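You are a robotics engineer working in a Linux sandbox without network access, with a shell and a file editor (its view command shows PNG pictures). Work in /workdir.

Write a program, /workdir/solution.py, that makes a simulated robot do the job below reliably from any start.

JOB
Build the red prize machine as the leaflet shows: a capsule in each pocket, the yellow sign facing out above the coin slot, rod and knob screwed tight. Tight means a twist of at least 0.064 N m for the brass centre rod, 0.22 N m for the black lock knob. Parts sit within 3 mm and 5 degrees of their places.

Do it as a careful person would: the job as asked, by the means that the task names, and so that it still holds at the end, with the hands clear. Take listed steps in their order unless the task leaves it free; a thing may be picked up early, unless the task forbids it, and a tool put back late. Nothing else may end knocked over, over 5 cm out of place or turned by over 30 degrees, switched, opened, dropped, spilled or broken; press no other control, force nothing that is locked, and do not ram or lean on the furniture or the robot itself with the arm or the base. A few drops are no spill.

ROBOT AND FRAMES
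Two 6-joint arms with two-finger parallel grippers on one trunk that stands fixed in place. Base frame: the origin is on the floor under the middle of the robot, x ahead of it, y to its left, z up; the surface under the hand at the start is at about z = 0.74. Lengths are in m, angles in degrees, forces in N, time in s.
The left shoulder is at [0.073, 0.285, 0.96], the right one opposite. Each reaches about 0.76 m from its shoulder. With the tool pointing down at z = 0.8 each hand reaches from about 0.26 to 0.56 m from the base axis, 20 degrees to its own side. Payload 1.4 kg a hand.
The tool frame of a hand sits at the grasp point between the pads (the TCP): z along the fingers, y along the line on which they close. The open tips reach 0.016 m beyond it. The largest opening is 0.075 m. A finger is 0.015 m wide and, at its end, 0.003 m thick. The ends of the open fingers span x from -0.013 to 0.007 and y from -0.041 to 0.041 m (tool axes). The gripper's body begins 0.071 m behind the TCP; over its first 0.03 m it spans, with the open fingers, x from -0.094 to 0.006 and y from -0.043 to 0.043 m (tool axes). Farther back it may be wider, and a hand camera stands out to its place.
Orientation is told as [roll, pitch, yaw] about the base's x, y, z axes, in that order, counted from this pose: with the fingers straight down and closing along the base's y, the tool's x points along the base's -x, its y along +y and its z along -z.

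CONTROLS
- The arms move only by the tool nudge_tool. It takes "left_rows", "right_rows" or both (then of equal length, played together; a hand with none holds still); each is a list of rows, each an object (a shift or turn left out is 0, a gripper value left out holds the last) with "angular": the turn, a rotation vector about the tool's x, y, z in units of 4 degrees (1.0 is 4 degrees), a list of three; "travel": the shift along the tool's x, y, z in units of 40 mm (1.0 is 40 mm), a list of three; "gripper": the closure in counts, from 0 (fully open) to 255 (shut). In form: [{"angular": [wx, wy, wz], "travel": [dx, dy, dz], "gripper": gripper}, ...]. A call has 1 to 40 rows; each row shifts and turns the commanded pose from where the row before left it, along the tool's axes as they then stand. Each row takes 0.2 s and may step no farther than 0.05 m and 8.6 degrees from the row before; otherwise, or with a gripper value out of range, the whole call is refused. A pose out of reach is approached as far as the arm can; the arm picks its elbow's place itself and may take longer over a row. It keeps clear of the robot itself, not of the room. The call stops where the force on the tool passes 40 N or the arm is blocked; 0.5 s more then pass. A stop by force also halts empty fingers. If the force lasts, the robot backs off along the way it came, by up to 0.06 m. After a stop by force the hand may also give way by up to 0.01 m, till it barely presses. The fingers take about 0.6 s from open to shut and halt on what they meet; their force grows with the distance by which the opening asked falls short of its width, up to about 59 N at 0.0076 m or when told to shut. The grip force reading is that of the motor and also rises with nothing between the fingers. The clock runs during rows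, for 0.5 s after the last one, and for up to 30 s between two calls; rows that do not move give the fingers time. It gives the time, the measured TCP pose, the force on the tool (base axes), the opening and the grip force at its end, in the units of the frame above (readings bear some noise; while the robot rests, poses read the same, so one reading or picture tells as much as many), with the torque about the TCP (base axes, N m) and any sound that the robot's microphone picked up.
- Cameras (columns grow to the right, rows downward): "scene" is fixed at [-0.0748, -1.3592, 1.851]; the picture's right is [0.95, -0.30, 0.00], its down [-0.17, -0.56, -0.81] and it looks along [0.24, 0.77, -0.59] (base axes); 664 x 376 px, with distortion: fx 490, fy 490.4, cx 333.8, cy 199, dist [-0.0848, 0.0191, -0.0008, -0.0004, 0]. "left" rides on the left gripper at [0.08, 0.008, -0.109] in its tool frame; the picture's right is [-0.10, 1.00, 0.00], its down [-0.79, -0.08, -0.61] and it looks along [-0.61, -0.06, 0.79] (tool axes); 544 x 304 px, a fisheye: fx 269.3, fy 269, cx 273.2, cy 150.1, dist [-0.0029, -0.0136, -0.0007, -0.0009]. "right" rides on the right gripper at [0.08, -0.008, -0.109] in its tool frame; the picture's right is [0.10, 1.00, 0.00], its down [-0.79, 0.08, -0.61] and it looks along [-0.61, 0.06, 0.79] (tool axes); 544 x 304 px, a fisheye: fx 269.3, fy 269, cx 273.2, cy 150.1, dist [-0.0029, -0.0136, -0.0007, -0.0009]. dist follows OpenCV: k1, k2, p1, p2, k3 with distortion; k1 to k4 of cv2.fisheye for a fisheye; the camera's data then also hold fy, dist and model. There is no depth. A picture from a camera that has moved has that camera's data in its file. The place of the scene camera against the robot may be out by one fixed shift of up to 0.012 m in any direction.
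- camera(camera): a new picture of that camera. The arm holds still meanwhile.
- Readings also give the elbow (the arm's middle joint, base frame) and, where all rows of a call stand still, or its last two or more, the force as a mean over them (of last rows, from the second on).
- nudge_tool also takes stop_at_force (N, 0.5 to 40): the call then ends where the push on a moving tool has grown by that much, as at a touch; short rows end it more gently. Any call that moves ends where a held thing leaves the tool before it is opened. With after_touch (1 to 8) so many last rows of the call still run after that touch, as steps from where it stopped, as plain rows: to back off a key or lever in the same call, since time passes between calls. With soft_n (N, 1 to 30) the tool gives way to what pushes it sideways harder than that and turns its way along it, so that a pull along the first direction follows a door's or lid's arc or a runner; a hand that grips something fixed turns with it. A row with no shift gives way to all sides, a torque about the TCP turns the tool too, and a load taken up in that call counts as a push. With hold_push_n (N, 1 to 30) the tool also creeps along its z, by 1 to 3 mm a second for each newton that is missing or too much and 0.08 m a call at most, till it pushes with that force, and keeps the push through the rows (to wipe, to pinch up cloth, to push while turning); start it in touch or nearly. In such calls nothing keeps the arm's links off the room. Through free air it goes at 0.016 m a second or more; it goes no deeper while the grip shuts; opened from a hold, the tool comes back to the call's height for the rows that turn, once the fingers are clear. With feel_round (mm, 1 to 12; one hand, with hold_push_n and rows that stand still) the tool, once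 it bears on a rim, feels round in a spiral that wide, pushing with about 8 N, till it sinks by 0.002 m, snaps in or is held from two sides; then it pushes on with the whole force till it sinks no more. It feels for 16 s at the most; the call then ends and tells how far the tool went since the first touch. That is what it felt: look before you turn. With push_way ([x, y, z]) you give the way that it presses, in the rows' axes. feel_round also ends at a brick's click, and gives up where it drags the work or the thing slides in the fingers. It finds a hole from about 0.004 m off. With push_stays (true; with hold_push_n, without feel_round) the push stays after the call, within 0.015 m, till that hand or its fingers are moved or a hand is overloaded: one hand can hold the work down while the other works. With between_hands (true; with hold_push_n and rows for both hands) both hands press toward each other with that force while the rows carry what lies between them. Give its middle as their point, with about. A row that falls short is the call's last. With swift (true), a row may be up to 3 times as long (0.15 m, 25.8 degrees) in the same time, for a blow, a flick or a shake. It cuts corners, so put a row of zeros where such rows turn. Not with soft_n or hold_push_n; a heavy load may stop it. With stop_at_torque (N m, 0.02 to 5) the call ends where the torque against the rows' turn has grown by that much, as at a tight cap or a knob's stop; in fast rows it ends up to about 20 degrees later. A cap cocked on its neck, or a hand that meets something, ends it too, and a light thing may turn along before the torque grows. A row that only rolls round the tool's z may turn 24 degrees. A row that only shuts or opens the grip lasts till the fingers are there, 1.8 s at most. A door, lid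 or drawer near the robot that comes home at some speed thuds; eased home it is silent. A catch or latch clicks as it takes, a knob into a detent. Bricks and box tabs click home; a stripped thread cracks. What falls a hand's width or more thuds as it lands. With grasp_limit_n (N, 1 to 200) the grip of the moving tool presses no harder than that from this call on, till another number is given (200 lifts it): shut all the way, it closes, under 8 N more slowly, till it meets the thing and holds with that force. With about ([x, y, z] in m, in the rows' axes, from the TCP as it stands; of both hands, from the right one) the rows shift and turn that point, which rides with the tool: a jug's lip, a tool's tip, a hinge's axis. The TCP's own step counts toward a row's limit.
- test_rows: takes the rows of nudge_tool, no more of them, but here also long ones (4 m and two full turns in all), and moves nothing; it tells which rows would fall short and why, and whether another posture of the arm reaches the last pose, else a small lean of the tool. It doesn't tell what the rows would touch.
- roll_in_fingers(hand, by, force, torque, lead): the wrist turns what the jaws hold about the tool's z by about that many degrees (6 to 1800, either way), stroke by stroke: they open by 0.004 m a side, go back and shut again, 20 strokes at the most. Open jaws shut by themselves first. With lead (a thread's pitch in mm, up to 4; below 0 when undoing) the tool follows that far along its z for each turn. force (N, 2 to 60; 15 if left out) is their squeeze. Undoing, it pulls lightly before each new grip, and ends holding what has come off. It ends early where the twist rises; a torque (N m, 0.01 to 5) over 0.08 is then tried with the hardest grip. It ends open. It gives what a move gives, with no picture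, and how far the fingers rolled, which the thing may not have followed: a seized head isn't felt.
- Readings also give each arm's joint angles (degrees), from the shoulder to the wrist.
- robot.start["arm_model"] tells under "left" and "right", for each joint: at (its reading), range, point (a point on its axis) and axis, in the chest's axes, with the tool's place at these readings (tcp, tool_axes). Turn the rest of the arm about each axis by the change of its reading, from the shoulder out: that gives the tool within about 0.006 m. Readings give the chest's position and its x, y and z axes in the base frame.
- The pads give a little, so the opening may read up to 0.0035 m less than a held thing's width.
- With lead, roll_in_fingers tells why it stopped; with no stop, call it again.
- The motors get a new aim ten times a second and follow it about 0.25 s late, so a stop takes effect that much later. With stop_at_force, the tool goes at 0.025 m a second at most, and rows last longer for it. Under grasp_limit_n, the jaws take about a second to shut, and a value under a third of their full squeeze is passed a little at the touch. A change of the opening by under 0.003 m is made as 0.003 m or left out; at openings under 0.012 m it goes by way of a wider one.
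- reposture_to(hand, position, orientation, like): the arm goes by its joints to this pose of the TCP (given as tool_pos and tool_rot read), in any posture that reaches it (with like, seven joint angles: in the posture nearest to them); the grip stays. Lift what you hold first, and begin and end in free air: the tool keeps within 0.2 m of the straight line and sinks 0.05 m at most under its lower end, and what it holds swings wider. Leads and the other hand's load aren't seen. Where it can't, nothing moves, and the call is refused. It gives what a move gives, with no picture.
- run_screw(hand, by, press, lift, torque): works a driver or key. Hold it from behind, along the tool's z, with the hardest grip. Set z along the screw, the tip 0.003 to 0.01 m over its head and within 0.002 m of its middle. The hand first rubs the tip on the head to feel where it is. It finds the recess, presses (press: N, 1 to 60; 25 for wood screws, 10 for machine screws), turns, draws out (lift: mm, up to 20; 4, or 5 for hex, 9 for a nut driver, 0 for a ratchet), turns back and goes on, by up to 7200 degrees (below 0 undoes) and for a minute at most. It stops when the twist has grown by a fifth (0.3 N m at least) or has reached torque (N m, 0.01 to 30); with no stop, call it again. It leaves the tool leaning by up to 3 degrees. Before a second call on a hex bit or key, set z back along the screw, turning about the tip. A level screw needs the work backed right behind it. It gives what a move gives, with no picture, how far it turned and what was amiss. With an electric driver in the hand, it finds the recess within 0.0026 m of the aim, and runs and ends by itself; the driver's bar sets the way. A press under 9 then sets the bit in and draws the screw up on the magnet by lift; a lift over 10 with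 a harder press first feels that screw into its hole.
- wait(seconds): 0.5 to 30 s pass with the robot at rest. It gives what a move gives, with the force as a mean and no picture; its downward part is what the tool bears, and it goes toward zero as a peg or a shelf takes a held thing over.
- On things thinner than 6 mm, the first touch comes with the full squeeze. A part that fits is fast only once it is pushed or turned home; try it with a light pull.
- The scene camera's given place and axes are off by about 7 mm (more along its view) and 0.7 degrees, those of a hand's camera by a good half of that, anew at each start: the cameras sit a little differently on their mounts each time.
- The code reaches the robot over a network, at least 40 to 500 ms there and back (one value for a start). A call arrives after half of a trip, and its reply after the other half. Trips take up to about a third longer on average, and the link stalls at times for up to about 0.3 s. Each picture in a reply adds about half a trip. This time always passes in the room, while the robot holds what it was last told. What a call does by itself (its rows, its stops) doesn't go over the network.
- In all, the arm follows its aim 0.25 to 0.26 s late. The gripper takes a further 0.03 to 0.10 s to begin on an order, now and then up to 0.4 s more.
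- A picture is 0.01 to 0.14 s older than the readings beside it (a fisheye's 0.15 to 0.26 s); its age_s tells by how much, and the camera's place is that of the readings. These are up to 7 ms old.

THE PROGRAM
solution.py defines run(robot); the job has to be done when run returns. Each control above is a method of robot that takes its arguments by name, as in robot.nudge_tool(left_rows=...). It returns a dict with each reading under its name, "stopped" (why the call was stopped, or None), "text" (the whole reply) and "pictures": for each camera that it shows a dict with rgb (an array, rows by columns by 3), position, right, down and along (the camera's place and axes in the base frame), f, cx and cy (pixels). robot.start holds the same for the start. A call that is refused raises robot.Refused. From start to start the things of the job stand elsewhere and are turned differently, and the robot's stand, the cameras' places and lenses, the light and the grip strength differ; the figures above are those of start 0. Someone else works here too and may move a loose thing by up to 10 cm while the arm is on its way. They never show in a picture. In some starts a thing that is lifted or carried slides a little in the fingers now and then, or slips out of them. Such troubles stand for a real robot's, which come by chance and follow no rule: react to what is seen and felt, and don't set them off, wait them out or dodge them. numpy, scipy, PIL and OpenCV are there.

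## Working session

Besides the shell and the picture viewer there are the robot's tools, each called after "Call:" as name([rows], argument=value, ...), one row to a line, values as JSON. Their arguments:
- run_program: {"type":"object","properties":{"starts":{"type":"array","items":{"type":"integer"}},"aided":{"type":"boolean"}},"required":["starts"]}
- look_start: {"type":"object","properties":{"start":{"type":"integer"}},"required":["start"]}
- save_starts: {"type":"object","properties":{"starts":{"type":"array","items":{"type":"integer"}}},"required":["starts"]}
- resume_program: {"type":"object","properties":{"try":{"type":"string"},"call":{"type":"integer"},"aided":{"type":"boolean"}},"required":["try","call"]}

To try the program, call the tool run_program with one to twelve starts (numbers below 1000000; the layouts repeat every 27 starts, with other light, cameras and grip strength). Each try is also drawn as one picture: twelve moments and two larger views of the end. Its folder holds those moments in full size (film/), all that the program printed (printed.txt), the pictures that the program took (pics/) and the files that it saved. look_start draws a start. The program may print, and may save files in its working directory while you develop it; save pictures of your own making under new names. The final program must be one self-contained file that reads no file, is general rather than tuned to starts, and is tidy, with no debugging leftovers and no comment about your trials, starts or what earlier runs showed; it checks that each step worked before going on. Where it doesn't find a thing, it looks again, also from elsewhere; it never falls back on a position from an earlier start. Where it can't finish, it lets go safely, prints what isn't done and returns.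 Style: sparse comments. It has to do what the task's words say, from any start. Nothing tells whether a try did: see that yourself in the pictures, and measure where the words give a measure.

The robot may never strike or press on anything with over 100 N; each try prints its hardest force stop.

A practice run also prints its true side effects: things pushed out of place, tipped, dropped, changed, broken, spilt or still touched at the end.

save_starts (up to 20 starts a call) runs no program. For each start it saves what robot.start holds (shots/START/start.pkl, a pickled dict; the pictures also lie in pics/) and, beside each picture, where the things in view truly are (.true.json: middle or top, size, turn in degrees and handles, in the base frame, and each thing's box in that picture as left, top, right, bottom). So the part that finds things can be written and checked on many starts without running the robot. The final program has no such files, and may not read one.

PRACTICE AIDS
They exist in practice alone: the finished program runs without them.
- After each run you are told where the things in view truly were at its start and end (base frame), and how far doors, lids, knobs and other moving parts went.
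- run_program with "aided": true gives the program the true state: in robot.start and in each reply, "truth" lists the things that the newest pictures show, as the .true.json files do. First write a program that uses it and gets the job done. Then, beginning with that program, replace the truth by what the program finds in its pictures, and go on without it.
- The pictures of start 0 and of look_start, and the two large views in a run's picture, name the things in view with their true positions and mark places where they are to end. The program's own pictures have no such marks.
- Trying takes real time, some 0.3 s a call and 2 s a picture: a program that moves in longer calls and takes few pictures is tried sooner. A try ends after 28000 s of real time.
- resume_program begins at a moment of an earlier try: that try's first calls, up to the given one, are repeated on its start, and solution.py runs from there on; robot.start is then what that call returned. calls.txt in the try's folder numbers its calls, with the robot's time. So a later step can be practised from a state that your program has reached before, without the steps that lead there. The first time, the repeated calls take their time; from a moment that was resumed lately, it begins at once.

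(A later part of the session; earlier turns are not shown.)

View /tmp/s0_scene.png

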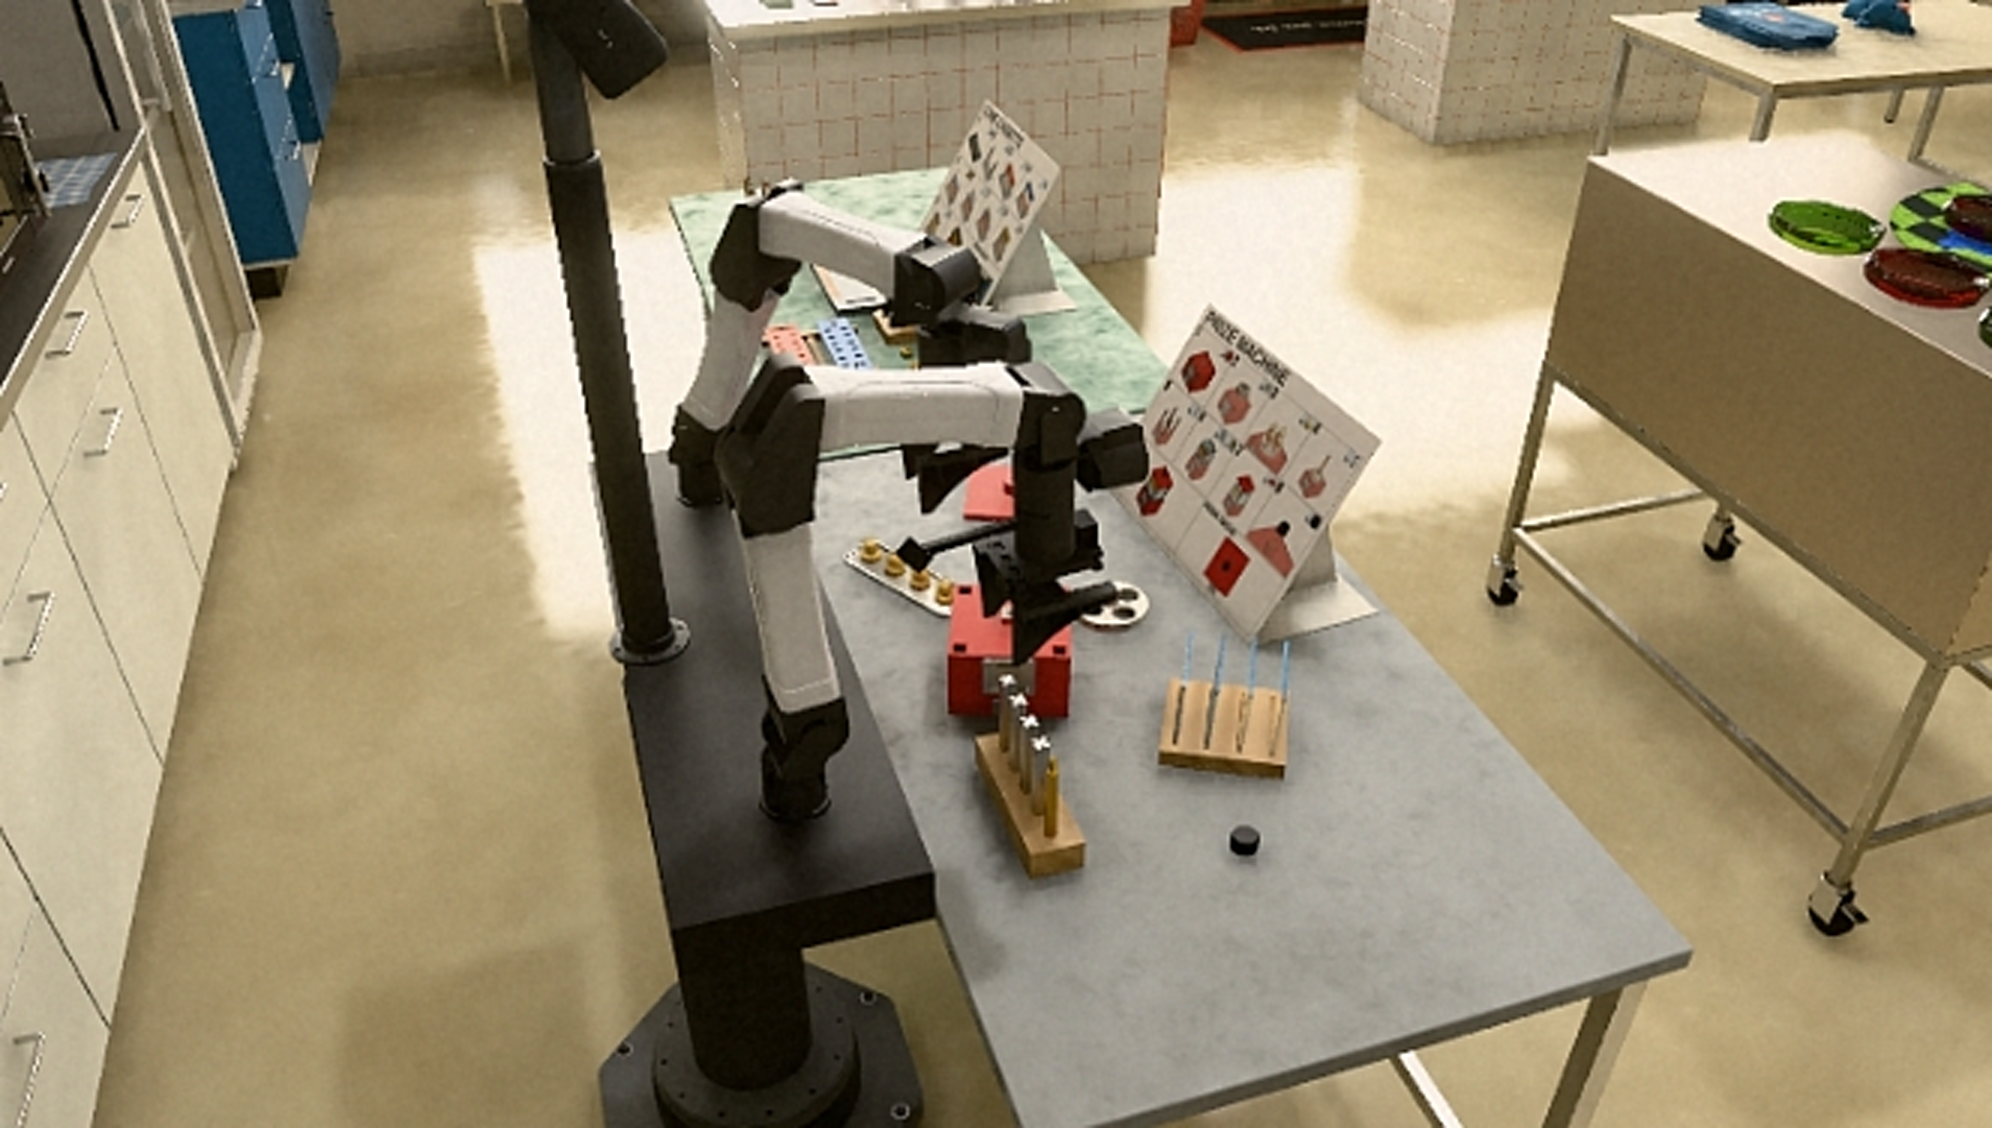

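View /tmp/s0_left.png

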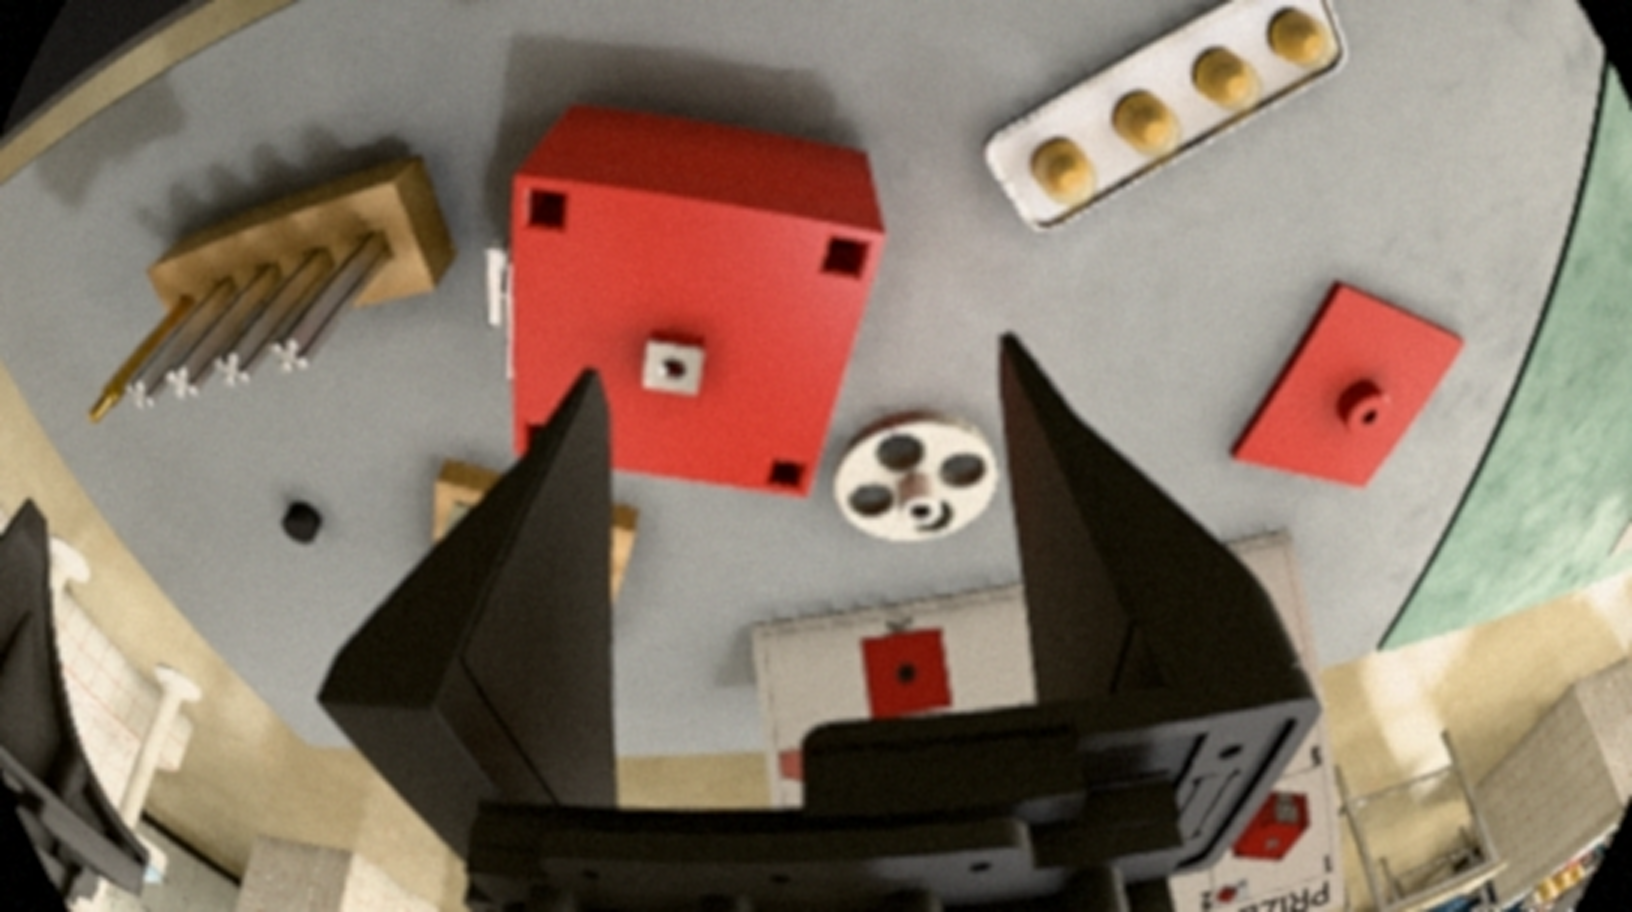

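View /tmp/s0_right.png

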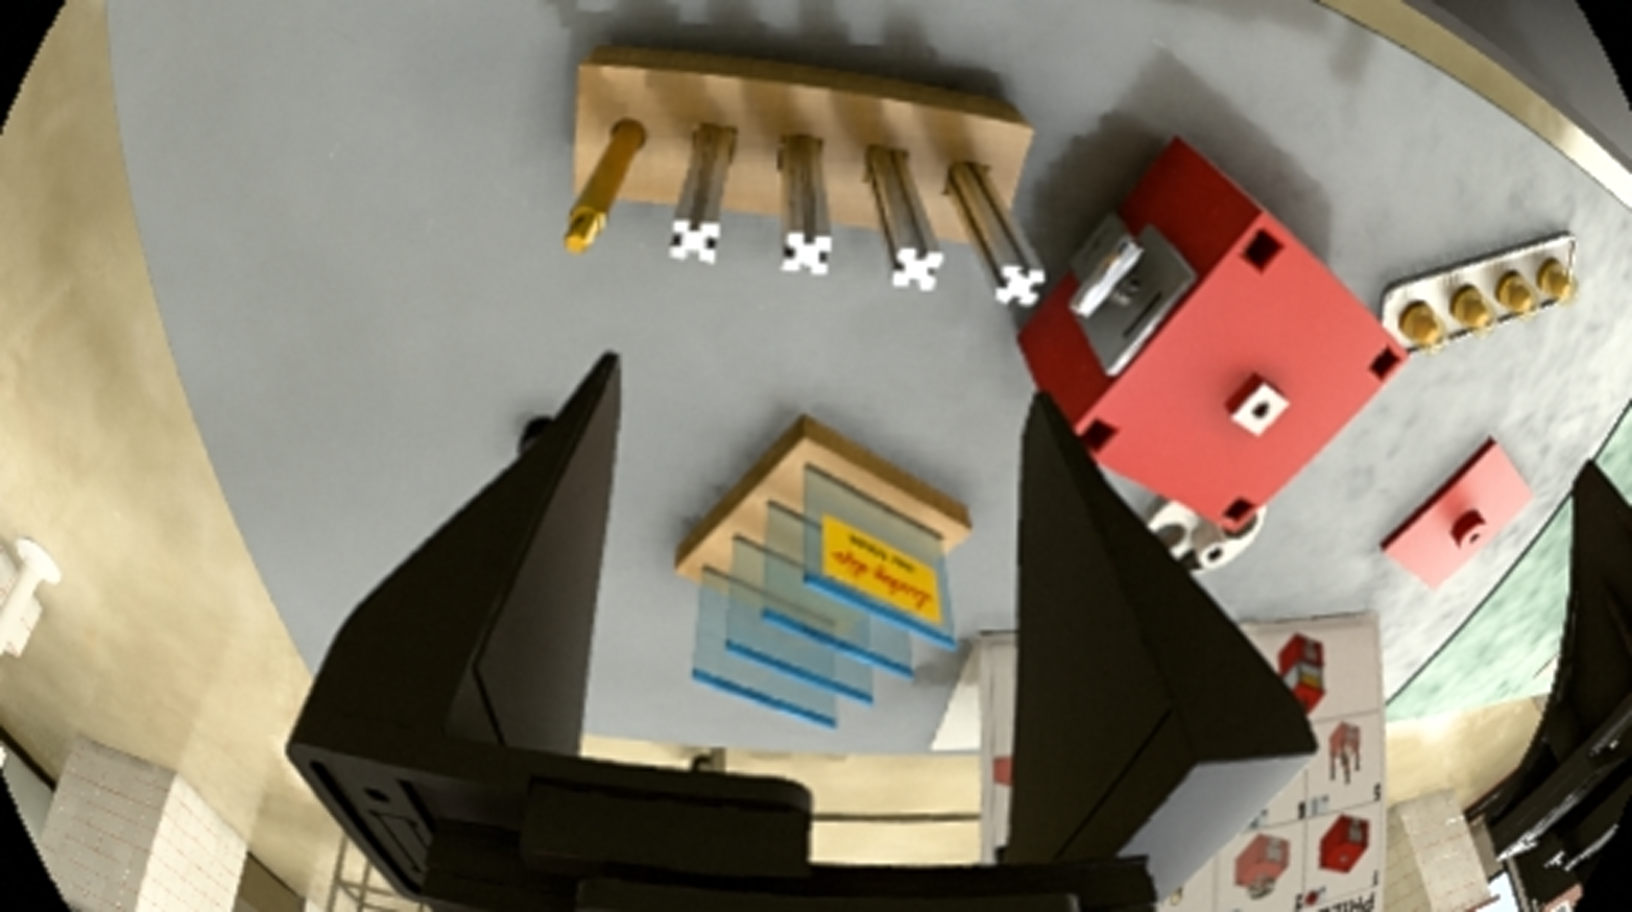

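```bash
cd /workdir; python3 - <<'E'
import json,glob,pickle,numpy as np,cv2
S=list(range(29))+[54]
for s in S:
    d=pickle.load(open(f'shots/{s}/start.pkl','rb'))
    th={}
    for c in ['scene','left','right']:
        for t in json.load(open(f'shots/{s}/pics/000_{c}.true.json'))['things']:
            th[(t['name'],tuple(t['centre']))]=t
    print('START',s,'L',d['left_tool_pos'],d['left_tool_rot'],'R',d['right_tool_pos'],d['right_tool_rot'],'cam',d['pictures']['scene']['position'],d['pictures']['scene']['rgb'].shape,d['pictures']['left']['rgb'].shape,d['pictures']['left']['f'])
    by={}
    for (n,c),t in th.items(): by.setdefault(n,[]).append(t)
    for n,l in by.items():
        print('   ',n,len(l),l[0]['size'],l[0]['centre'],l[-1]['centre'] if len(l)>1 else '',l[0]['yaw'],l[0]['tilt'])
E
```

```text
START 0 L [0.2737, 0.0204, 0.9986] [-0.1, -0.6, -0.2] R [0.2812, -0.276, 0.9978] [0.2, 0.3, 0.0] cam [-0.0748 -1.3592  1.851 ] (376, 664, 3) (304, 544, 3) 269.3
    prize machine base 1 [0.14, 0.162, 0.102] [0.36, -0.057, 0.791]  -20.0 0
    pocket wheel 1 [0.098, 0.098, 0.036] [0.53, 0.053, 0.758]  -73.0 0
    yellow capsule 4 [0.028, 0.028, 0.033] [0.265, 0.257, 0.76] [0.334, 0.134, 0.76] -61.0 0
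    corner post 4 [0.014, 0.014, 0.124] [0.311, -0.196, 0.807] [0.311, -0.304, 0.807] -90.0 0
    sign pane 1 [0.106, 0.003, 0.1] [0.523, -0.191, 0.795]  -118.0 3
    plain pane 3 [0.106, 0.003, 0.1] [0.554, -0.207, 0.795] [0.618, -0.241, 0.795] -118.0 3
    prize machine lid 1 [0.14, 0.14, 0.028] [0.503, 0.358, 0.754]  -21.0 0
    brass centre rod 1 [0.012, 0.012, 0.133] [0.311, -0.34, 0.811]  -90.0 0
START 1 L [0.3068, 0.2999, 0.9975] [-0.4, -0.1, 0.0] R [0.2779, -0.3384, 0.9979] [0.3, -0.1, 0.4] cam [-0.2079  0.9128  2.2467] (376, 664, 3) (304, 544, 3) 269.3
    prize machine base 1 [0.14, 0.162, 0.102] [0.391, -0.11, 0.791]  49.0 0
    pocket wheel 1 [0.098, 0.098, 0.036] [0.505, 0.151, 0.758]  2.0 0
    yellow capsule 4 [0.028, 0.028, 0.033] [0.323, 0.197, 0.76] [0.336, 0.056, 0.76] -85.0 0
    corner post 4 [0.014, 0.014, 0.124] [0.384, -0.274, 0.807] [0.377, -0.382, 0.807] -94.0 0
    sign pane 1 [0.106, 0.003, 0.1] [0.56, -0.207, 0.795]  -117.0 3
    plain pane 3 [0.106, 0.003, 0.1] [0.592, -0.224, 0.795] [0.657, -0.256, 0.795] -117.0 3
    prize machine lid 1 [0.14, 0.14, 0.028] [0.576, 0.305, 0.754]  -172.0 0
    brass centre rod 1 [0.012, 0.012, 0.133] [0.374, -0.417, 0.811]  -94.0 0
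START 2 L [0.2718, 0.0167, 0.9992] [-0.5, 0.1, -0.2] R [0.202, -0.52, 0.9969] [-0.7, -0.1, -0.1] cam [ 0.1971 -0.9277  1.9133] (376, 664, 3) (304, 544, 3) 269.3
    prize machine base 1 [0.14, 0.162, 0.102] [0.442, -0.053, 0.791]  57.0 0
    pocket wheel 1 [0.098, 0.098, 0.036] [0.571, 0.172, 0.758]  -122.0 0
    yellow capsule 4 [0.028, 0.028, 0.033] [0.429, 0.267, 0.76] [0.429, 0.126, 0.76] -90.0 0
    corner post 4 [0.014, 0.014, 0.124] [0.421, -0.246, 0.807] [0.448, -0.351, 0.807] -76.0 0
    sign pane 1 [0.106, 0.003, 0.1] [0.611, -0.263, 0.795]  -69.0 3
    plain pane 3 [0.106, 0.003, 0.1] [0.645, -0.251, 0.795] [0.712, -0.225, 0.795] -69.0 3
    prize machine lid 1 [0.14, 0.14, 0.028] [0.61, 0.367, 0.754]  116.0 0
    brass centre rod 1 [0.012, 0.012, 0.133] [0.457, -0.386, 0.811]  -76.0 0
START 3 L [0.2743, 0.0058, 0.9991] [-0.2, -0.5, -0.1] R [0.2589, -0.2978, 0.9979] [0.4, 0.0, -0.2] cam [0.1948 0.7277 1.3758] (376, 664, 3) (304, 544, 3) 269.3
    prize machine base 1 [0.14, 0.162, 0.102] [0.403, -0.092, 0.791]  -97.0 0
    pocket wheel 1 [0.098, 0.098, 0.036] [0.621, 0.01, 0.758]  -91.0 0
    yellow capsule 4 [0.028, 0.028, 0.033] [0.456, 0.256, 0.76] [0.417, 0.121, 0.76] -106.0 0
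    corner post 4 [0.014, 0.014, 0.124] [0.418, -0.243, 0.807] [0.415, -0.351, 0.807] -92.0 0
    sign pane 1 [0.106, 0.003, 0.1] [0.6, -0.289, 0.795]  -119.0 3
    plain pane 3 [0.106, 0.003, 0.1] [0.631, -0.306, 0.795] [0.694, -0.341, 0.795] -119.0 3
    prize machine lid 1 [0.14, 0.14, 0.028] [0.611, 0.263, 0.754]  15.0 0
    brass centre rod 1 [0.012, 0.012, 0.133] [0.414, -0.387, 0.811]  -92.0 0
START 4 L [0.2707, 0.0468, 0.9983] [-0.2, -0.7, -0.1] R [0.3098, -0.2951, 0.9979] [0.4, 0.0, -0.1] cam [0.0333 0.9755 1.1693] (376, 664, 3) (304, 544, 3) 269.3
    prize machine base 1 [0.14, 0.162, 0.102] [0.341, 0.001, 0.791]  174.0 0
    pocket wheel 1 [0.098, 0.098, 0.036] [0.578, 0.12, 0.758]  -56.0 0
    yellow capsule 4 [0.028, 0.028, 0.033] [0.414, 0.301, 0.76] [0.367, 0.168, 0.76] -109.0 0
    corner post 4 [0.014, 0.014, 0.124] [0.323, -0.167, 0.807] [0.368, -0.265, 0.807] -65.0 0
    sign pane 1 [0.106, 0.003, 0.1] [0.492, -0.233, 0.795]  -94.0 3
    plain pane 3 [0.106, 0.003, 0.1] [0.528, -0.236, 0.795] [0.6, -0.242, 0.795] -94.0 3
    prize machine lid 1 [0.14, 0.14, 0.028] [0.542, 0.45, 0.754]  -27.0 0
    brass centre rod 1 [0.012, 0.012, 0.133] [0.383, -0.297, 0.811]  -65.0 0
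START 5 L [0.3031, 0.3849, 0.9957] [0.7, 0.7, -0.1] R [0.2834, -0.2747, 0.9981] [0.4, -0.2, -0.1] cam [-0.3079 -0.858   2.1376] (376, 664, 3) (304, 544, 3) 269.3
    prize machine base 1 [0.14, 0.162, 0.102] [0.598, -0.115, 0.791]  72.0 0
    pocket wheel 1 [0.098, 0.098, 0.036] [0.38, -0.096, 0.758]  18.0 0
    yellow capsule 4 [0.028, 0.028, 0.033] [0.471, 0.166, 0.76] [0.503, 0.028, 0.76] -77.0 0
    corner post 4 [0.014, 0.014, 0.124] [0.427, -0.203, 0.807] [0.413, -0.31, 0.807] -98.0 0
    sign pane 1 [0.106, 0.003, 0.1] [0.626, -0.355, 0.795]  -82.0 3
    plain pane 3 [0.106, 0.003, 0.1] [0.662, -0.35, 0.795] [0.733, -0.34, 0.795] -82.0 3
    prize machine lid 1 [0.14, 0.14, 0.028] [0.627, 0.099, 0.754]  179.0 0
    brass centre rod 1 [0.012, 0.012, 0.133] [0.408, -0.346, 0.811]  -98.0 0
START 6 L [0.2717, 0.038, 0.9987] [-0.1, -0.5, -0.1] R [0.2866, -0.2715, 1.0257] [0.3, -0.2, -0.1] cam [ 0.0068 -1.3181  1.9056] (376, 664, 3) (304, 544, 3) 269.3
    prize machine base 1 [0.14, 0.162, 0.102] [0.427, -0.046, 0.791]  -175.0 0
    pocket wheel 1 [0.098, 0.098, 0.036] [0.598, -0.034, 0.758]  -171.0 0
    yellow capsule 4 [0.028, 0.028, 0.033] [0.372, 0.234, 0.76] [0.323, 0.101, 0.76] -110.0 0
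    corner post 4 [0.014, 0.014, 0.124] [0.324, -0.203, 0.807] [0.385, -0.293, 0.807] -56.0 0
    sign pane 1 [0.106, 0.003, 0.1] [0.61, -0.222, 0.795]  -116.0 3
    plain pane 3 [0.106, 0.003, 0.1] [0.642, -0.238, 0.795] [0.706, -0.27, 0.795] -116.0 3
    prize machine lid 1 [0.14, 0.14, 0.028] [0.548, 0.36, 0.754]  140.0 0
    brass centre rod 1 [0.012, 0.012, 0.133] [0.405, -0.323, 0.811]  -56.0 0
START 7 L [0.2605, 0.0867, 0.998] [-0.1, -0.5, -0.1] R [0.2907, -0.163, 0.9983] [0.5, -0.1, 0.3] cam [-0.4025  1.7632  2.0114] (376, 664, 3) (304, 544, 3) 269.3
    prize machine base 1 [0.14, 0.162, 0.102] [0.438, 0.042, 0.791]  -172.0 0
    pocket wheel 1 [0.098, 0.098, 0.036] [0.661, 0.088, 0.758]  -82.0 0
    yellow capsule 4 [0.028, 0.028, 0.033] [0.465, 0.349, 0.76] [0.418, 0.216, 0.76] -110.0 0
    corner post 4 [0.014, 0.014, 0.124] [0.356, -0.106, 0.807] [0.354, -0.214, 0.807] -91.0 0
    sign pane 1 [0.106, 0.003, 0.1] [0.47, -0.144, 0.795]  -117.0 3
    plain pane 3 [0.106, 0.003, 0.1] [0.502, -0.161, 0.795] [0.566, -0.194, 0.795] -117.0 3
    prize machine lid 1 [0.14, 0.14, 0.028] [0.613, 0.34, 0.754]  161.0 0
    brass centre rod 1 [0.012, 0.012, 0.133] [0.353, -0.25, 0.811]  -91.0 0
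START 8 L [0.2745, 0.4458, 0.9955] [1.2, 0.0, 0.3] R [0.2905, -0.1644, 1.0309] [0.3, 0.0, -0.1] cam [0.0624 1.276  1.9558] (376, 664, 3) (304, 544, 3) 269.3
    prize machine base 1 [0.14, 0.162, 0.102] [0.605, 0.077, 0.791]  83.0 0
    pocket wheel 1 [0.098, 0.098, 0.036] [0.436, 0.127, 0.758]  -81.0 0
    yellow capsule 4 [0.028, 0.028, 0.033] [0.448, 0.38, 0.76] [0.461, 0.239, 0.76] -85.0 0
    corner post 4 [0.014, 0.014, 0.124] [0.433, -0.144, 0.807] [0.437, -0.252, 0.807] -88.0 0
    sign pane 1 [0.106, 0.003, 0.1] [0.645, -0.154, 0.795]  -58.0 3
    plain pane 3 [0.106, 0.003, 0.1] [0.675, -0.135, 0.795] [0.737, -0.098, 0.795] -58.0 3
    prize machine lid 1 [0.14, 0.14, 0.028] [0.619, 0.289, 0.754]  -108.0 0
    brass centre rod 1 [0.012, 0.012, 0.133] [0.438, -0.288, 0.811]  -88.0 0
START 9 L [0.2724, 0.0318, 0.9989] [-0.2, -0.4, -0.2] R [0.3184, -0.2329, 1.0228] [0.4, 0.1, -0.1] cam [ 0.0458 -1.3538  1.9346] (376, 664, 3) (304, 544, 3) 269.3
    prize machine base 1 [0.14, 0.162, 0.102] [0.426, -0.018, 0.791]  56.0 0
    pocket wheel 1 [0.098, 0.098, 0.036] [0.564, 0.162, 0.758]  -78.0 0
    yellow capsule 4 [0.028, 0.028, 0.033] [0.377, 0.309, 0.76] [0.338, 0.173, 0.76] -106.0 0
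    corner post 4 [0.014, 0.014, 0.124] [0.299, -0.176, 0.807] [0.304, -0.284, 0.807] -87.0 0
    sign pane 1 [0.106, 0.003, 0.1] [0.412, -0.265, 0.795]  -117.0 3
    plain pane 3 [0.106, 0.003, 0.1] [0.444, -0.281, 0.795] [0.508, -0.314, 0.795] -117.0 3
    prize machine lid 1 [0.14, 0.14, 0.028] [0.541, 0.319, 0.754]  169.0 0
    brass centre rod 1 [0.012, 0.012, 0.133] [0.306, -0.32, 0.811]  -87.0 0
START 10 L [0.2911, 0.4155, 0.9961] [1.0, 0.4, 0.1] R [0.2225, -0.5024, 0.9976] [-0.8, -0.3, -0.1] cam [ 0.28   -0.6201  1.6681] (376, 664, 3) (304, 544, 3) 269.3
    prize machine base 1 [0.14, 0.162, 0.102] [0.607, 0.015, 0.791]  -171.0 0
    pocket wheel 1 [0.098, 0.098, 0.036] [0.343, 0.174, 0.758]  -81.0 0
    yellow capsule 4 [0.028, 0.028, 0.033] [0.446, 0.194, 0.76] [0.448, 0.053, 0.76] -89.0 0
    corner post 4 [0.014, 0.014, 0.124] [0.396, -0.17, 0.807] [0.378, -0.276, 0.807] -100.0 0
    sign pane 1 [0.106, 0.003, 0.1] [0.608, -0.161, 0.795]  -107.0 3
    plain pane 3 [0.106, 0.003, 0.1] [0.643, -0.172, 0.795] [0.711, -0.193, 0.795] -107.0 3
    prize machine lid 1 [0.14, 0.14, 0.028] [0.6, 0.307, 0.754]  176.0 0
    brass centre rod 1 [0.012, 0.012, 0.133] [0.372, -0.312, 0.811]  -100.0 0
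START 11 L [0.2707, 0.0467, 0.9987] [-0.1, -0.5, -0.1] R [0.2938, -0.2637, 1.0214] [0.5, -0.2, -0.1] cam [ 0.2974 -0.0152  1.8002] (376, 664, 3) (304, 544, 3) 269.3
    prize machine base 1 [0.14, 0.162, 0.102] [0.633, -0.095, 0.791]  179.0 0
    pocket wheel 1 [0.098, 0.098, 0.036] [0.431, -0.067, 0.758]  -107.0 0
    yellow capsule 4 [0.028, 0.028, 0.033] [0.452, 0.246, 0.76] [0.447, 0.105, 0.76] -92.0 0
    corner post 4 [0.014, 0.014, 0.124] [0.344, -0.202, 0.807] [0.392, -0.299, 0.807] -64.0 0
    sign pane 1 [0.106, 0.003, 0.1] [0.596, -0.287, 0.795]  -94.0 3
    plain pane 3 [0.106, 0.003, 0.1] [0.632, -0.289, 0.795] [0.703, -0.294, 0.795] -94.0 3
    prize machine lid 1 [0.14, 0.14, 0.028] [0.602, 0.11, 0.754]  151.0 0
    brass centre rod 1 [0.012, 0.012, 0.133] [0.407, -0.331, 0.811]  -64.0 0
START 12 L [0.2994, 0.3956, 0.9966] [0.8, 0.6, 0.1] R [0.2947, -0.3063, 0.998] [-0.4, -0.2, 0.3] cam [0.333  0.4442 1.72  ] (376, 664, 3) (304, 544, 3) 269.3
    prize machine base 1 [0.14, 0.162, 0.102] [0.703, -0.1, 0.791]  89.0 0
    pocket wheel 1 [0.098, 0.098, 0.036] [0.49, -0.103, 0.758]  -31.0 0
    yellow capsule 4 [0.028, 0.028, 0.033] [0.508, 0.185, 0.76] [0.538, 0.047, 0.76] -78.0 0
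    corner post 4 [0.014, 0.014, 0.124] [0.486, -0.227, 0.807] [0.47, -0.334, 0.807] -99.0 0
    sign pane 1 [0.106, 0.003, 0.1] [0.664, -0.292, 0.795]  -85.0 3
    plain pane 3 [0.106, 0.003, 0.1] [0.7, -0.289, 0.795] [0.772, -0.284, 0.795] -85.0 3
    prize machine lid 1 [0.14, 0.14, 0.028] [0.7, 0.235, 0.754]  -31.0 0
    brass centre rod 1 [0.012, 0.012, 0.133] [0.464, -0.369, 0.811]  -99.0 0
START 13 L [0.2717, -0.0096, 0.9996] [-0.8, 0.1, -0.2] R [0.3208, -0.2856, 0.9984] [0.4, -0.3, -0.1] cam [0.331  0.5504 1.685 ] (376, 664, 3) (304, 544, 3) 269.3
    prize machine base 1 [0.14, 0.162, 0.102] [0.564, -0.097, 0.791]  86.0 0
    pocket wheel 1 [0.098, 0.098, 0.036] [0.588, 0.111, 0.758]  147.0 0
    yellow capsule 4 [0.028, 0.028, 0.033] [0.389, 0.192, 0.76] [0.457, 0.069, 0.76] -61.0 0
    corner post 4 [0.014, 0.014, 0.124] [0.46, -0.234, 0.807] [0.46, -0.342, 0.807] -90.0 0
    sign pane 1 [0.106, 0.003, 0.1] [0.649, -0.301, 0.795]  -70.0 3
    plain pane 3 [0.106, 0.003, 0.1] [0.683, -0.289, 0.795] [0.751, -0.265, 0.795] -70.0 3
    prize machine lid 1 [0.14, 0.14, 0.028] [0.494, 0.402, 0.754]  87.0 0
    brass centre rod 1 [0.012, 0.012, 0.133] [0.459, -0.378, 0.811]  -90.0 0
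START 14 L [0.2736, 0.0079, 0.9991] [-0.2, -0.4, -0.2] R [0.3197, -0.2816, 1.0279] [-0.2, -1.1, -0.1] cam [-0.1519 -0.9369  2.2201] (376, 664, 3) (304, 544, 3) 269.3
    prize machine base 1 [0.14, 0.162, 0.102] [0.408, -0.048, 0.791]  -91.0 0
    pocket wheel 1 [0.098, 0.098, 0.036] [0.445, 0.115, 0.758]  -100.0 0
    yellow capsule 4 [0.028, 0.028, 0.033] [0.317, 0.261, 0.76] [0.302, 0.121, 0.76] -96.0 0
    corner post 4 [0.014, 0.014, 0.124] [0.281, -0.223, 0.807] [0.311, -0.326, 0.807] -73.0 0
    sign pane 1 [0.106, 0.003, 0.1] [0.452, -0.32, 0.795]  -76.0 3
    plain pane 3 [0.106, 0.003, 0.1] [0.487, -0.311, 0.795] [0.557, -0.294, 0.795] -76.0 3
    prize machine lid 1 [0.14, 0.14, 0.028] [0.488, 0.294, 0.754]  -69.0 0
    brass centre rod 1 [0.012, 0.012, 0.133] [0.322, -0.361, 0.811]  -73.0 0
START 15 L [0.3114, 0.1213, 0.9985] [-0.4, -0.1, -0.1] R [0.2929, -0.1615, 1.0203] [0.3, -0.2, -0.2] cam [-0.1896  1.4099  1.8318] (376, 664, 3) (304, 544, 3) 269.3
    prize machine base 1 [0.14, 0.162, 0.102] [0.482, 0.081, 0.791]  172.0 0
    pocket wheel 1 [0.098, 0.098, 0.036] [0.584, 0.27, 0.758]  -168.0 0
    yellow capsule 4 [0.028, 0.028, 0.033] [0.435, 0.399, 0.76] [0.423, 0.258, 0.76] -95.0 0
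    corner post 4 [0.014, 0.014, 0.124] [0.442, -0.082, 0.807] [0.381, -0.171, 0.807] -124.0 0
    sign pane 1 [0.106, 0.003, 0.1] [0.574, -0.165, 0.795]  -78.0 3
    plain pane 3 [0.106, 0.003, 0.1] [0.609, -0.158, 0.795] [0.68, -0.142, 0.795] -78.0 3
    prize machine lid 1 [0.14, 0.14, 0.028] [0.58, 0.445, 0.754]  177.0 0
    brass centre rod 1 [0.012, 0.012, 0.133] [0.361, -0.2, 0.811]  -124.0 0
START 16 L [0.2699, 0.031, 0.9991] [-0.2, 0.3, -0.3] R [0.2961, -0.2608, 0.9982] [0.4, -0.1, -0.1] cam [-1.3000e-03 -6.8000e-03  2.2163e+00] (376, 664, 3) (304, 544, 3) 269.3
    prize machine base 1 [0.14, 0.162, 0.102] [0.497, -0.112, 0.791]  -83.0 0
    pocket wheel 1 [0.098, 0.098, 0.036] [0.448, 0.123, 0.758]  32.0 0
    yellow capsule 4 [0.028, 0.028, 0.033] [0.282, 0.155, 0.76] [0.24, 0.02, 0.76] -107.0 0
    corner post 4 [0.014, 0.014, 0.124] [0.35, -0.154, 0.807] [0.3, -0.25, 0.807] -117.0 0
    sign pane 1 [0.106, 0.003, 0.1] [0.512, -0.31, 0.795]  -73.0 3
    plain pane 3 [0.106, 0.003, 0.1] [0.546, -0.3, 0.795] [0.615, -0.279, 0.795] -73.0 3
    prize machine lid 1 [0.14, 0.14, 0.028] [0.495, 0.288, 0.754]  -84.0 0
    brass centre rod 1 [0.012, 0.012, 0.133] [0.284, -0.282, 0.811]  -117.0 0
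START 17 L [0.2725, -0.0041, 0.9985] [-0.4, 0.1, -0.2] R [0.2705, -0.2867, 0.9978] [0.4, 0.0, 0.0] cam [ 0.3748 -0.8431  1.4097] (376, 664, 3) (304, 544, 3) 269.3
    prize machine base 1 [0.14, 0.162, 0.102] [0.441, -0.103, 0.791]  166.0 0
    pocket wheel 1 [0.098, 0.098, 0.036] [0.539, 0.079, 0.758]  -32.0 0
    yellow capsule 4 [0.028, 0.028, 0.033] [0.397, 0.206, 0.76] [0.418, 0.067, 0.76] -81.0 0
    corner post 4 [0.014, 0.014, 0.124] [0.408, -0.304, 0.807] [0.431, -0.41, 0.807] -78.0 0
    sign pane 1 [0.106, 0.003, 0.1] [0.602, -0.276, 0.795]  -93.0 3
    plain pane 3 [0.106, 0.003, 0.1] [0.638, -0.278, 0.795] [0.71, -0.282, 0.795] -93.0 3
    prize machine lid 1 [0.14, 0.14, 0.028] [0.597, 0.285, 0.754]  -107.0 0
    brass centre rod 1 [0.012, 0.012, 0.133] [0.438, -0.445, 0.811]  -78.0 0
START 18 L [0.2662, 0.0667, 0.9985] [-0.1, -0.5, -0.2] R [0.3315, -0.2152, 0.9984] [0.5, -0.3, 0.0] cam [ 0.1539 -0.7916  1.408 ] (376, 664, 3) (304, 544, 3) 269.3
    prize machine base 1 [0.14, 0.162, 0.102] [0.452, -0.007, 0.791]  75.0 0
    pocket wheel 1 [0.098, 0.098, 0.036] [0.654, -0.029, 0.758]  76.0 0
    yellow capsule 4 [0.028, 0.028, 0.033] [0.441, 0.265, 0.76] [0.38, 0.138, 0.76] -116.0 0
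    corner post 4 [0.014, 0.014, 0.124] [0.438, -0.18, 0.807] [0.441, -0.288, 0.807] -89.0 0
    sign pane 1 [0.106, 0.003, 0.1] [0.582, -0.18, 0.795]  -118.0 3
    plain pane 3 [0.106, 0.003, 0.1] [0.614, -0.197, 0.795] [0.677, -0.231, 0.795] -118.0 3
    prize machine lid 1 [0.14, 0.14, 0.028] [0.619, 0.421, 0.754]  -74.0 0
    brass centre rod 1 [0.012, 0.012, 0.133] [0.441, -0.324, 0.811]  -89.0 0
START 19 L [0.2991, 0.3927, 0.9956] [0.8, 0.8, 0.1] R [0.2802, -0.277, 0.9978] [0.4, 0.1, 0.0] cam [-0.2017  0.837   2.2775] (376, 664, 3) (304, 544, 3) 269.3
    prize machine base 1 [0.14, 0.162, 0.102] [0.465, -0.042, 0.791]  97.0 0
    pocket wheel 1 [0.098, 0.098, 0.036] [0.536, 0.115, 0.758]  -160.0 0
    yellow capsule 4 [0.028, 0.028, 0.033] [0.391, 0.306, 0.76] [0.31, 0.191, 0.76] -125.0 0
    corner post 4 [0.014, 0.014, 0.124] [0.305, -0.194, 0.807] [0.335, -0.298, 0.807] -74.0 0
    sign pane 1 [0.106, 0.003, 0.1] [0.455, -0.238, 0.795]  -109.0 3
    plain pane 3 [0.106, 0.003, 0.1] [0.489, -0.25, 0.795] [0.557, -0.273, 0.795] -109.0 3
    prize machine lid 1 [0.14, 0.14, 0.028] [0.555, 0.339, 0.754]  -14.0 0
    brass centre rod 1 [0.012, 0.012, 0.133] [0.345, -0.332, 0.811]  -74.0 0
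START 20 L [0.3076, 0.302, 0.998] [0.4, -0.3, 0.1] R [0.3312, -0.3007, 0.9982] [0.3, -0.1, 0.4] cam [0.1737 0.0056 1.8648] (376, 664, 3) (304, 544, 3) 269.3
    prize machine base 1 [0.14, 0.162, 0.102] [0.318, -0.043, 0.791]  -72.0 0
    pocket wheel 1 [0.098, 0.098, 0.036] [0.557, 0.107, 0.758]  104.0 0
    yellow capsule 4 [0.028, 0.028, 0.033] [0.422, 0.25, 0.76] [0.401, 0.111, 0.76] -99.0 0
    corner post 4 [0.014, 0.014, 0.124] [0.322, -0.218, 0.807] [0.361, -0.319, 0.807] -69.0 0
    sign pane 1 [0.106, 0.003, 0.1] [0.467, -0.207, 0.795]  -102.0 3
    plain pane 3 [0.106, 0.003, 0.1] [0.502, -0.215, 0.795] [0.573, -0.229, 0.795] -102.0 3
    prize machine lid 1 [0.14, 0.14, 0.028] [0.474, 0.4, 0.754]  144.0 0
    brass centre rod 1 [0.012, 0.012, 0.133] [0.374, -0.353, 0.811]  -69.0 0
START 21 L [0.2673, 0.0632, 0.9984] [0.0, -0.5, -0.1] R [0.2886, -0.1691, 0.9983] [0.5, -0.2, -0.1] cam [0.2249 0.9447 1.4251] (376, 664, 3) (304, 544, 3) 269.3
    prize machine base 1 [0.14, 0.162, 0.102] [0.53, 0.026, 0.791]  -172.0 0
    pocket wheel 1 [0.098, 0.098, 0.036] [0.529, 0.202, 0.758]  44.0 0
    yellow capsule 4 [0.028, 0.028, 0.033] [0.305, 0.232, 0.76] [0.354, 0.1, 0.76] -70.0 0
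    corner post 4 [0.014, 0.014, 0.124] [0.294, -0.014, 0.807] [0.355, -0.103, 0.807] -55.0 0
    sign pane 1 [0.106, 0.003, 0.1] [0.475, -0.225, 0.795]  -76.0 3
    plain pane 3 [0.106, 0.003, 0.1] [0.51, -0.217, 0.795] [0.58, -0.2, 0.795] -76.0 3
    prize machine lid 1 [0.14, 0.14, 0.028] [0.501, 0.482, 0.754]  -148.0 0
    brass centre rod 1 [0.012, 0.012, 0.133] [0.376, -0.132, 0.811]  -55.0 0
START 22 L [0.3028, 0.3882, 0.997] [1.1, 0.7, 0.2] R [0.3013, -0.2563, 0.9983] [0.0, -0.1, 0.0] cam [-0.0453 -1.3967  1.8789] (376, 664, 3) (304, 544, 3) 269.3
    prize machine base 1 [0.14, 0.162, 0.102] [0.574, -0.063, 0.791]  97.0 0
    pocket wheel 1 [0.098, 0.098, 0.036] [0.537, 0.142, 0.758]  -73.0 0
    yellow capsule 4 [0.028, 0.028, 0.033] [0.384, 0.12, 0.76] [0.317, -0.004, 0.76] -118.0 0
    corner post 4 [0.014, 0.014, 0.124] [0.288, -0.189, 0.807] [0.339, -0.284, 0.807] -62.0 0
    sign pane 1 [0.106, 0.003, 0.1] [0.591, -0.223, 0.795]  -126.0 3
    plain pane 3 [0.106, 0.003, 0.1] [0.62, -0.245, 0.795] [0.678, -0.287, 0.795] -126.0 3
    prize machine lid 1 [0.14, 0.14, 0.028] [0.505, 0.368, 0.754]  170.0 0
    brass centre rod 1 [0.012, 0.012, 0.133] [0.356, -0.316, 0.811]  -62.0 0
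START 23 L [0.2565, 0.0961, 0.9974] [0.8, 0.3, 0.0] R [0.284, -0.1766, 0.9984] [0.4, -0.2, -0.2] cam [0.0887 0.1561 2.1928] (376, 664, 3) (304, 544, 3) 269.3
    prize machine base 1 [0.14, 0.162, 0.102] [0.346, 0.043, 0.791]  -105.0 0
    pocket wheel 1 [0.098, 0.098, 0.036] [0.551, 0.088, 0.758]  99.0 0
    yellow capsule 4 [0.028, 0.028, 0.033] [0.347, 0.319, 0.76] [0.307, 0.184, 0.76] -106.0 0
    corner post 4 [0.014, 0.014, 0.124] [0.309, -0.086, 0.807] [0.317, -0.194, 0.807] -85.0 0
    sign pane 1 [0.106, 0.003, 0.1] [0.414, -0.217, 0.795]  -77.0 3
    plain pane 3 [0.106, 0.003, 0.1] [0.449, -0.208, 0.795] [0.519, -0.192, 0.795] -77.0 3
    prize machine lid 1 [0.14, 0.14, 0.028] [0.551, 0.403, 0.754]  -32.0 0
    brass centre rod 1 [0.012, 0.012, 0.133] [0.32, -0.23, 0.811]  -85.0 0
START 24 L [0.2864, 0.4282, 0.9962] [1.3, 0.2, 0.1] R [0.2878, -0.1691, 0.9979] [0.2, 0.2, -0.1] cam [-0.0967  1.1767  2.195 ] (376, 664, 3) (304, 544, 3) 269.3
    prize machine base 1 [0.14, 0.162, 0.102] [0.366, 0.006, 0.791]  -82.0 0
    pocket wheel 1 [0.098, 0.098, 0.036] [0.328, 0.208, 0.758]  -26.0 0
    yellow capsule 4 [0.028, 0.028, 0.033] [0.534, 0.29, 0.76] [0.467, 0.166, 0.76] -118.0 0
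    corner post 4 [0.014, 0.014, 0.124] [0.368, -0.124, 0.807] [0.337, -0.227, 0.807] -107.0 0
    sign pane 1 [0.106, 0.003, 0.1] [0.515, -0.175, 0.795]  -69.0 3
    plain pane 3 [0.106, 0.003, 0.1] [0.548, -0.162, 0.795] [0.615, -0.136, 0.795] -69.0 3
    prize machine lid 1 [0.14, 0.14, 0.028] [0.505, 0.484, 0.754]  -60.0 0
    brass centre rod 1 [0.012, 0.012, 0.133] [0.327, -0.262, 0.811]  -107.0 0
START 25 L [0.3073, 0.3024, 0.9977] [0.3, -0.2, 0.1] R [0.2828, -0.2753, 0.9983] [0.5, -0.2, -0.1] cam [0.0123 1.0811 2.1263] (376, 664, 3) (304, 544, 3) 269.3
    prize machine base 1 [0.14, 0.162, 0.102] [0.504, -0.094, 0.791]  73.0 0
    pocket wheel 1 [0.098, 0.098, 0.036] [0.508, 0.075, 0.758]  84.0 0
    yellow capsule 4 [0.028, 0.028, 0.033] [0.301, 0.148, 0.76] [0.295, 0.007, 0.76] -92.0 0
    corner post 4 [0.014, 0.014, 0.124] [0.375, -0.235, 0.807] [0.361, -0.342, 0.807] -97.0 0
    sign pane 1 [0.106, 0.003, 0.1] [0.55, -0.291, 0.795]  -104.0 3
    plain pane 3 [0.106, 0.003, 0.1] [0.585, -0.3, 0.795] [0.655, -0.318, 0.795] -104.0 3
    prize machine lid 1 [0.14, 0.14, 0.028] [0.541, 0.246, 0.754]  -16.0 0
    brass centre rod 1 [0.012, 0.012, 0.133] [0.357, -0.378, 0.811]  -97.0 0
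START 26 L [0.2742, 0.0164, 0.9986] [-0.2, -0.6, -0.1] R [0.3084, -0.3049, 0.9978] [0.4, -0.3, 0.3] cam [ 0.0493 -0.7789  1.9325] (376, 664, 3) (304, 544, 3) 269.3
    prize machine base 1 [0.14, 0.162, 0.102] [0.591, 0.08, 0.791]  173.0 0
    pocket wheel 1 [0.098, 0.098, 0.036] [0.419, -0.113, 0.758]  154.0 0
    yellow capsule 4 [0.028, 0.028, 0.033] [0.334, 0.197, 0.76] [0.356, 0.057, 0.76] -81.0 0
    corner post 4 [0.014, 0.014, 0.124] [0.455, -0.252, 0.807] [0.426, -0.356, 0.807] -106.0 0
    sign pane 1 [0.106, 0.003, 0.1] [0.544, -0.317, 0.795]  -78.0 3
    plain pane 3 [0.106, 0.003, 0.1] [0.579, -0.309, 0.795] [0.649, -0.295, 0.795] -78.0 3
    prize machine lid 1 [0.14, 0.14, 0.028] [0.588, 0.278, 0.754]  -105.0 0
    brass centre rod 1 [0.012, 0.012, 0.133] [0.416, -0.39, 0.811]  -106.0 0
START 27 L [0.273, -0.0029, 0.9993] [-0.6, -0.1, -0.2] R [0.2743, -0.2832, 1.0293] [0.0, 0.3, -0.1] cam [0.1129 0.8245 1.398 ] (376, 664, 3) (304, 544, 3) 269.3
    prize machine base 1 [0.14, 0.162, 0.102] [0.36, -0.057, 0.791]  -20.0 0
    pocket wheel 1 [0.098, 0.098, 0.036] [0.53, 0.053, 0.758]  -73.0 0
    yellow capsule 4 [0.028, 0.028, 0.033] [0.265, 0.257, 0.76] [0.334, 0.134, 0.76] -61.0 0
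    corner post 4 [0.014, 0.014, 0.124] [0.311, -0.196, 0.807] [0.311, -0.304, 0.807] -90.0 0
    sign pane 1 [0.106, 0.003, 0.1] [0.523, -0.191, 0.795]  -118.0 3
    plain pane 3 [0.106, 0.003, 0.1] [0.554, -0.208, 0.795] [0.618, -0.242, 0.795] -118.0 3
    prize machine lid 1 [0.14, 0.14, 0.028] [0.504, 0.358, 0.754]  -21.0 0
    brass centre rod 1 [0.012, 0.012, 0.133] [0.311, -0.34, 0.811]  -90.0 0
START 28 L [0.3066, 0.302, 0.9978] [0.3, 0.0, 0.0] R [0.3002, -0.3518, 0.9982] [0.3, -0.1, 0.4] cam [0.1186 0.5693 1.6467] (376, 664, 3) (304, 544, 3) 269.3
    prize machine base 1 [0.14, 0.162, 0.102] [0.391, -0.11, 0.791]  49.0 0
    pocket wheel 1 [0.098, 0.098, 0.036] [0.505, 0.151, 0.758]  2.0 0
    yellow capsule 4 [0.028, 0.028, 0.033] [0.323, 0.197, 0.76] [0.336, 0.056, 0.76] -85.0 0
    corner post 4 [0.014, 0.014, 0.124] [0.384, -0.274, 0.807] [0.377, -0.382, 0.807] -94.0 0
    sign pane 1 [0.106, 0.003, 0.1] [0.56, -0.207, 0.795]  -117.0 3
    plain pane 3 [0.106, 0.003, 0.1] [0.592, -0.224, 0.795] [0.657, -0.256, 0.795] -117.0 3
    prize machine lid 1 [0.14, 0.14, 0.028] [0.576, 0.305, 0.754]  -172.0 0
    brass centre rod 1 [0.012, 0.012, 0.133] [0.374, -0.417, 0.811]  -94.0 0
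START 54 L [0.2722, 0.0188, 0.9985] [-0.4, 0.0, -0.1] R [0.2818, -0.2755, 0.9978] [0.2, 0.3, -0.1] cam [-0.0116 -0.7075  1.9643] (376, 664, 3) (304, 544, 3) 269.3
    prize machine base 1 [0.14, 0.162, 0.102] [0.36, -0.057, 0.791]  -20.0 0
    pocket wheel 1 [0.098, 0.098, 0.036] [0.53, 0.053, 0.758]  -73.0 0
    yellow capsule 4 [0.028, 0.028, 0.033] [0.265, 0.257, 0.76] [0.334, 0.134, 0.76] -61.0 0
    corner post 4 [0.014, 0.014, 0.124] [0.311, -0.196, 0.807] [0.311, -0.304, 0.807] -90.0 0
    sign pane 1 [0.106, 0.003, 0.1] [0.523, -0.191, 0.795]  -118.0 3
    plain pane 3 [0.106, 0.003, 0.1] [0.554, -0.207, 0.795] [0.618, -0.241, 0.795] -118.0 3
    prize machine lid 1 [0.14, 0.14, 0.028] [0.503, 0.358, 0.754]  -21.0 0
    brass centre rod 1 [0.012, 0.012, 0.133] [0.311, -0.34, 0.811]  -90.0 0
```

```bash
cd /workdir; python3 - <<'E'
import cv2,numpy as np
ims=[]
for s in range(27):
    im=cv2.imread(f'shots/{s}/pics/000_scene.png')
    im=cv2.resize(im,(664,376))
    cv2.putText(im,str(s),(5,25),0,1,(0,0,255),2)
    ims.append(im)
for k in range(3):
    g=ims[k*9:k*9+9]
    cv2.imwrite(f'/tmp/m{k}.png',np.vstack([np.hstack(g[i*3:i*3+3]) for i in range(3)]))
E
```

```text
(no output)
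```

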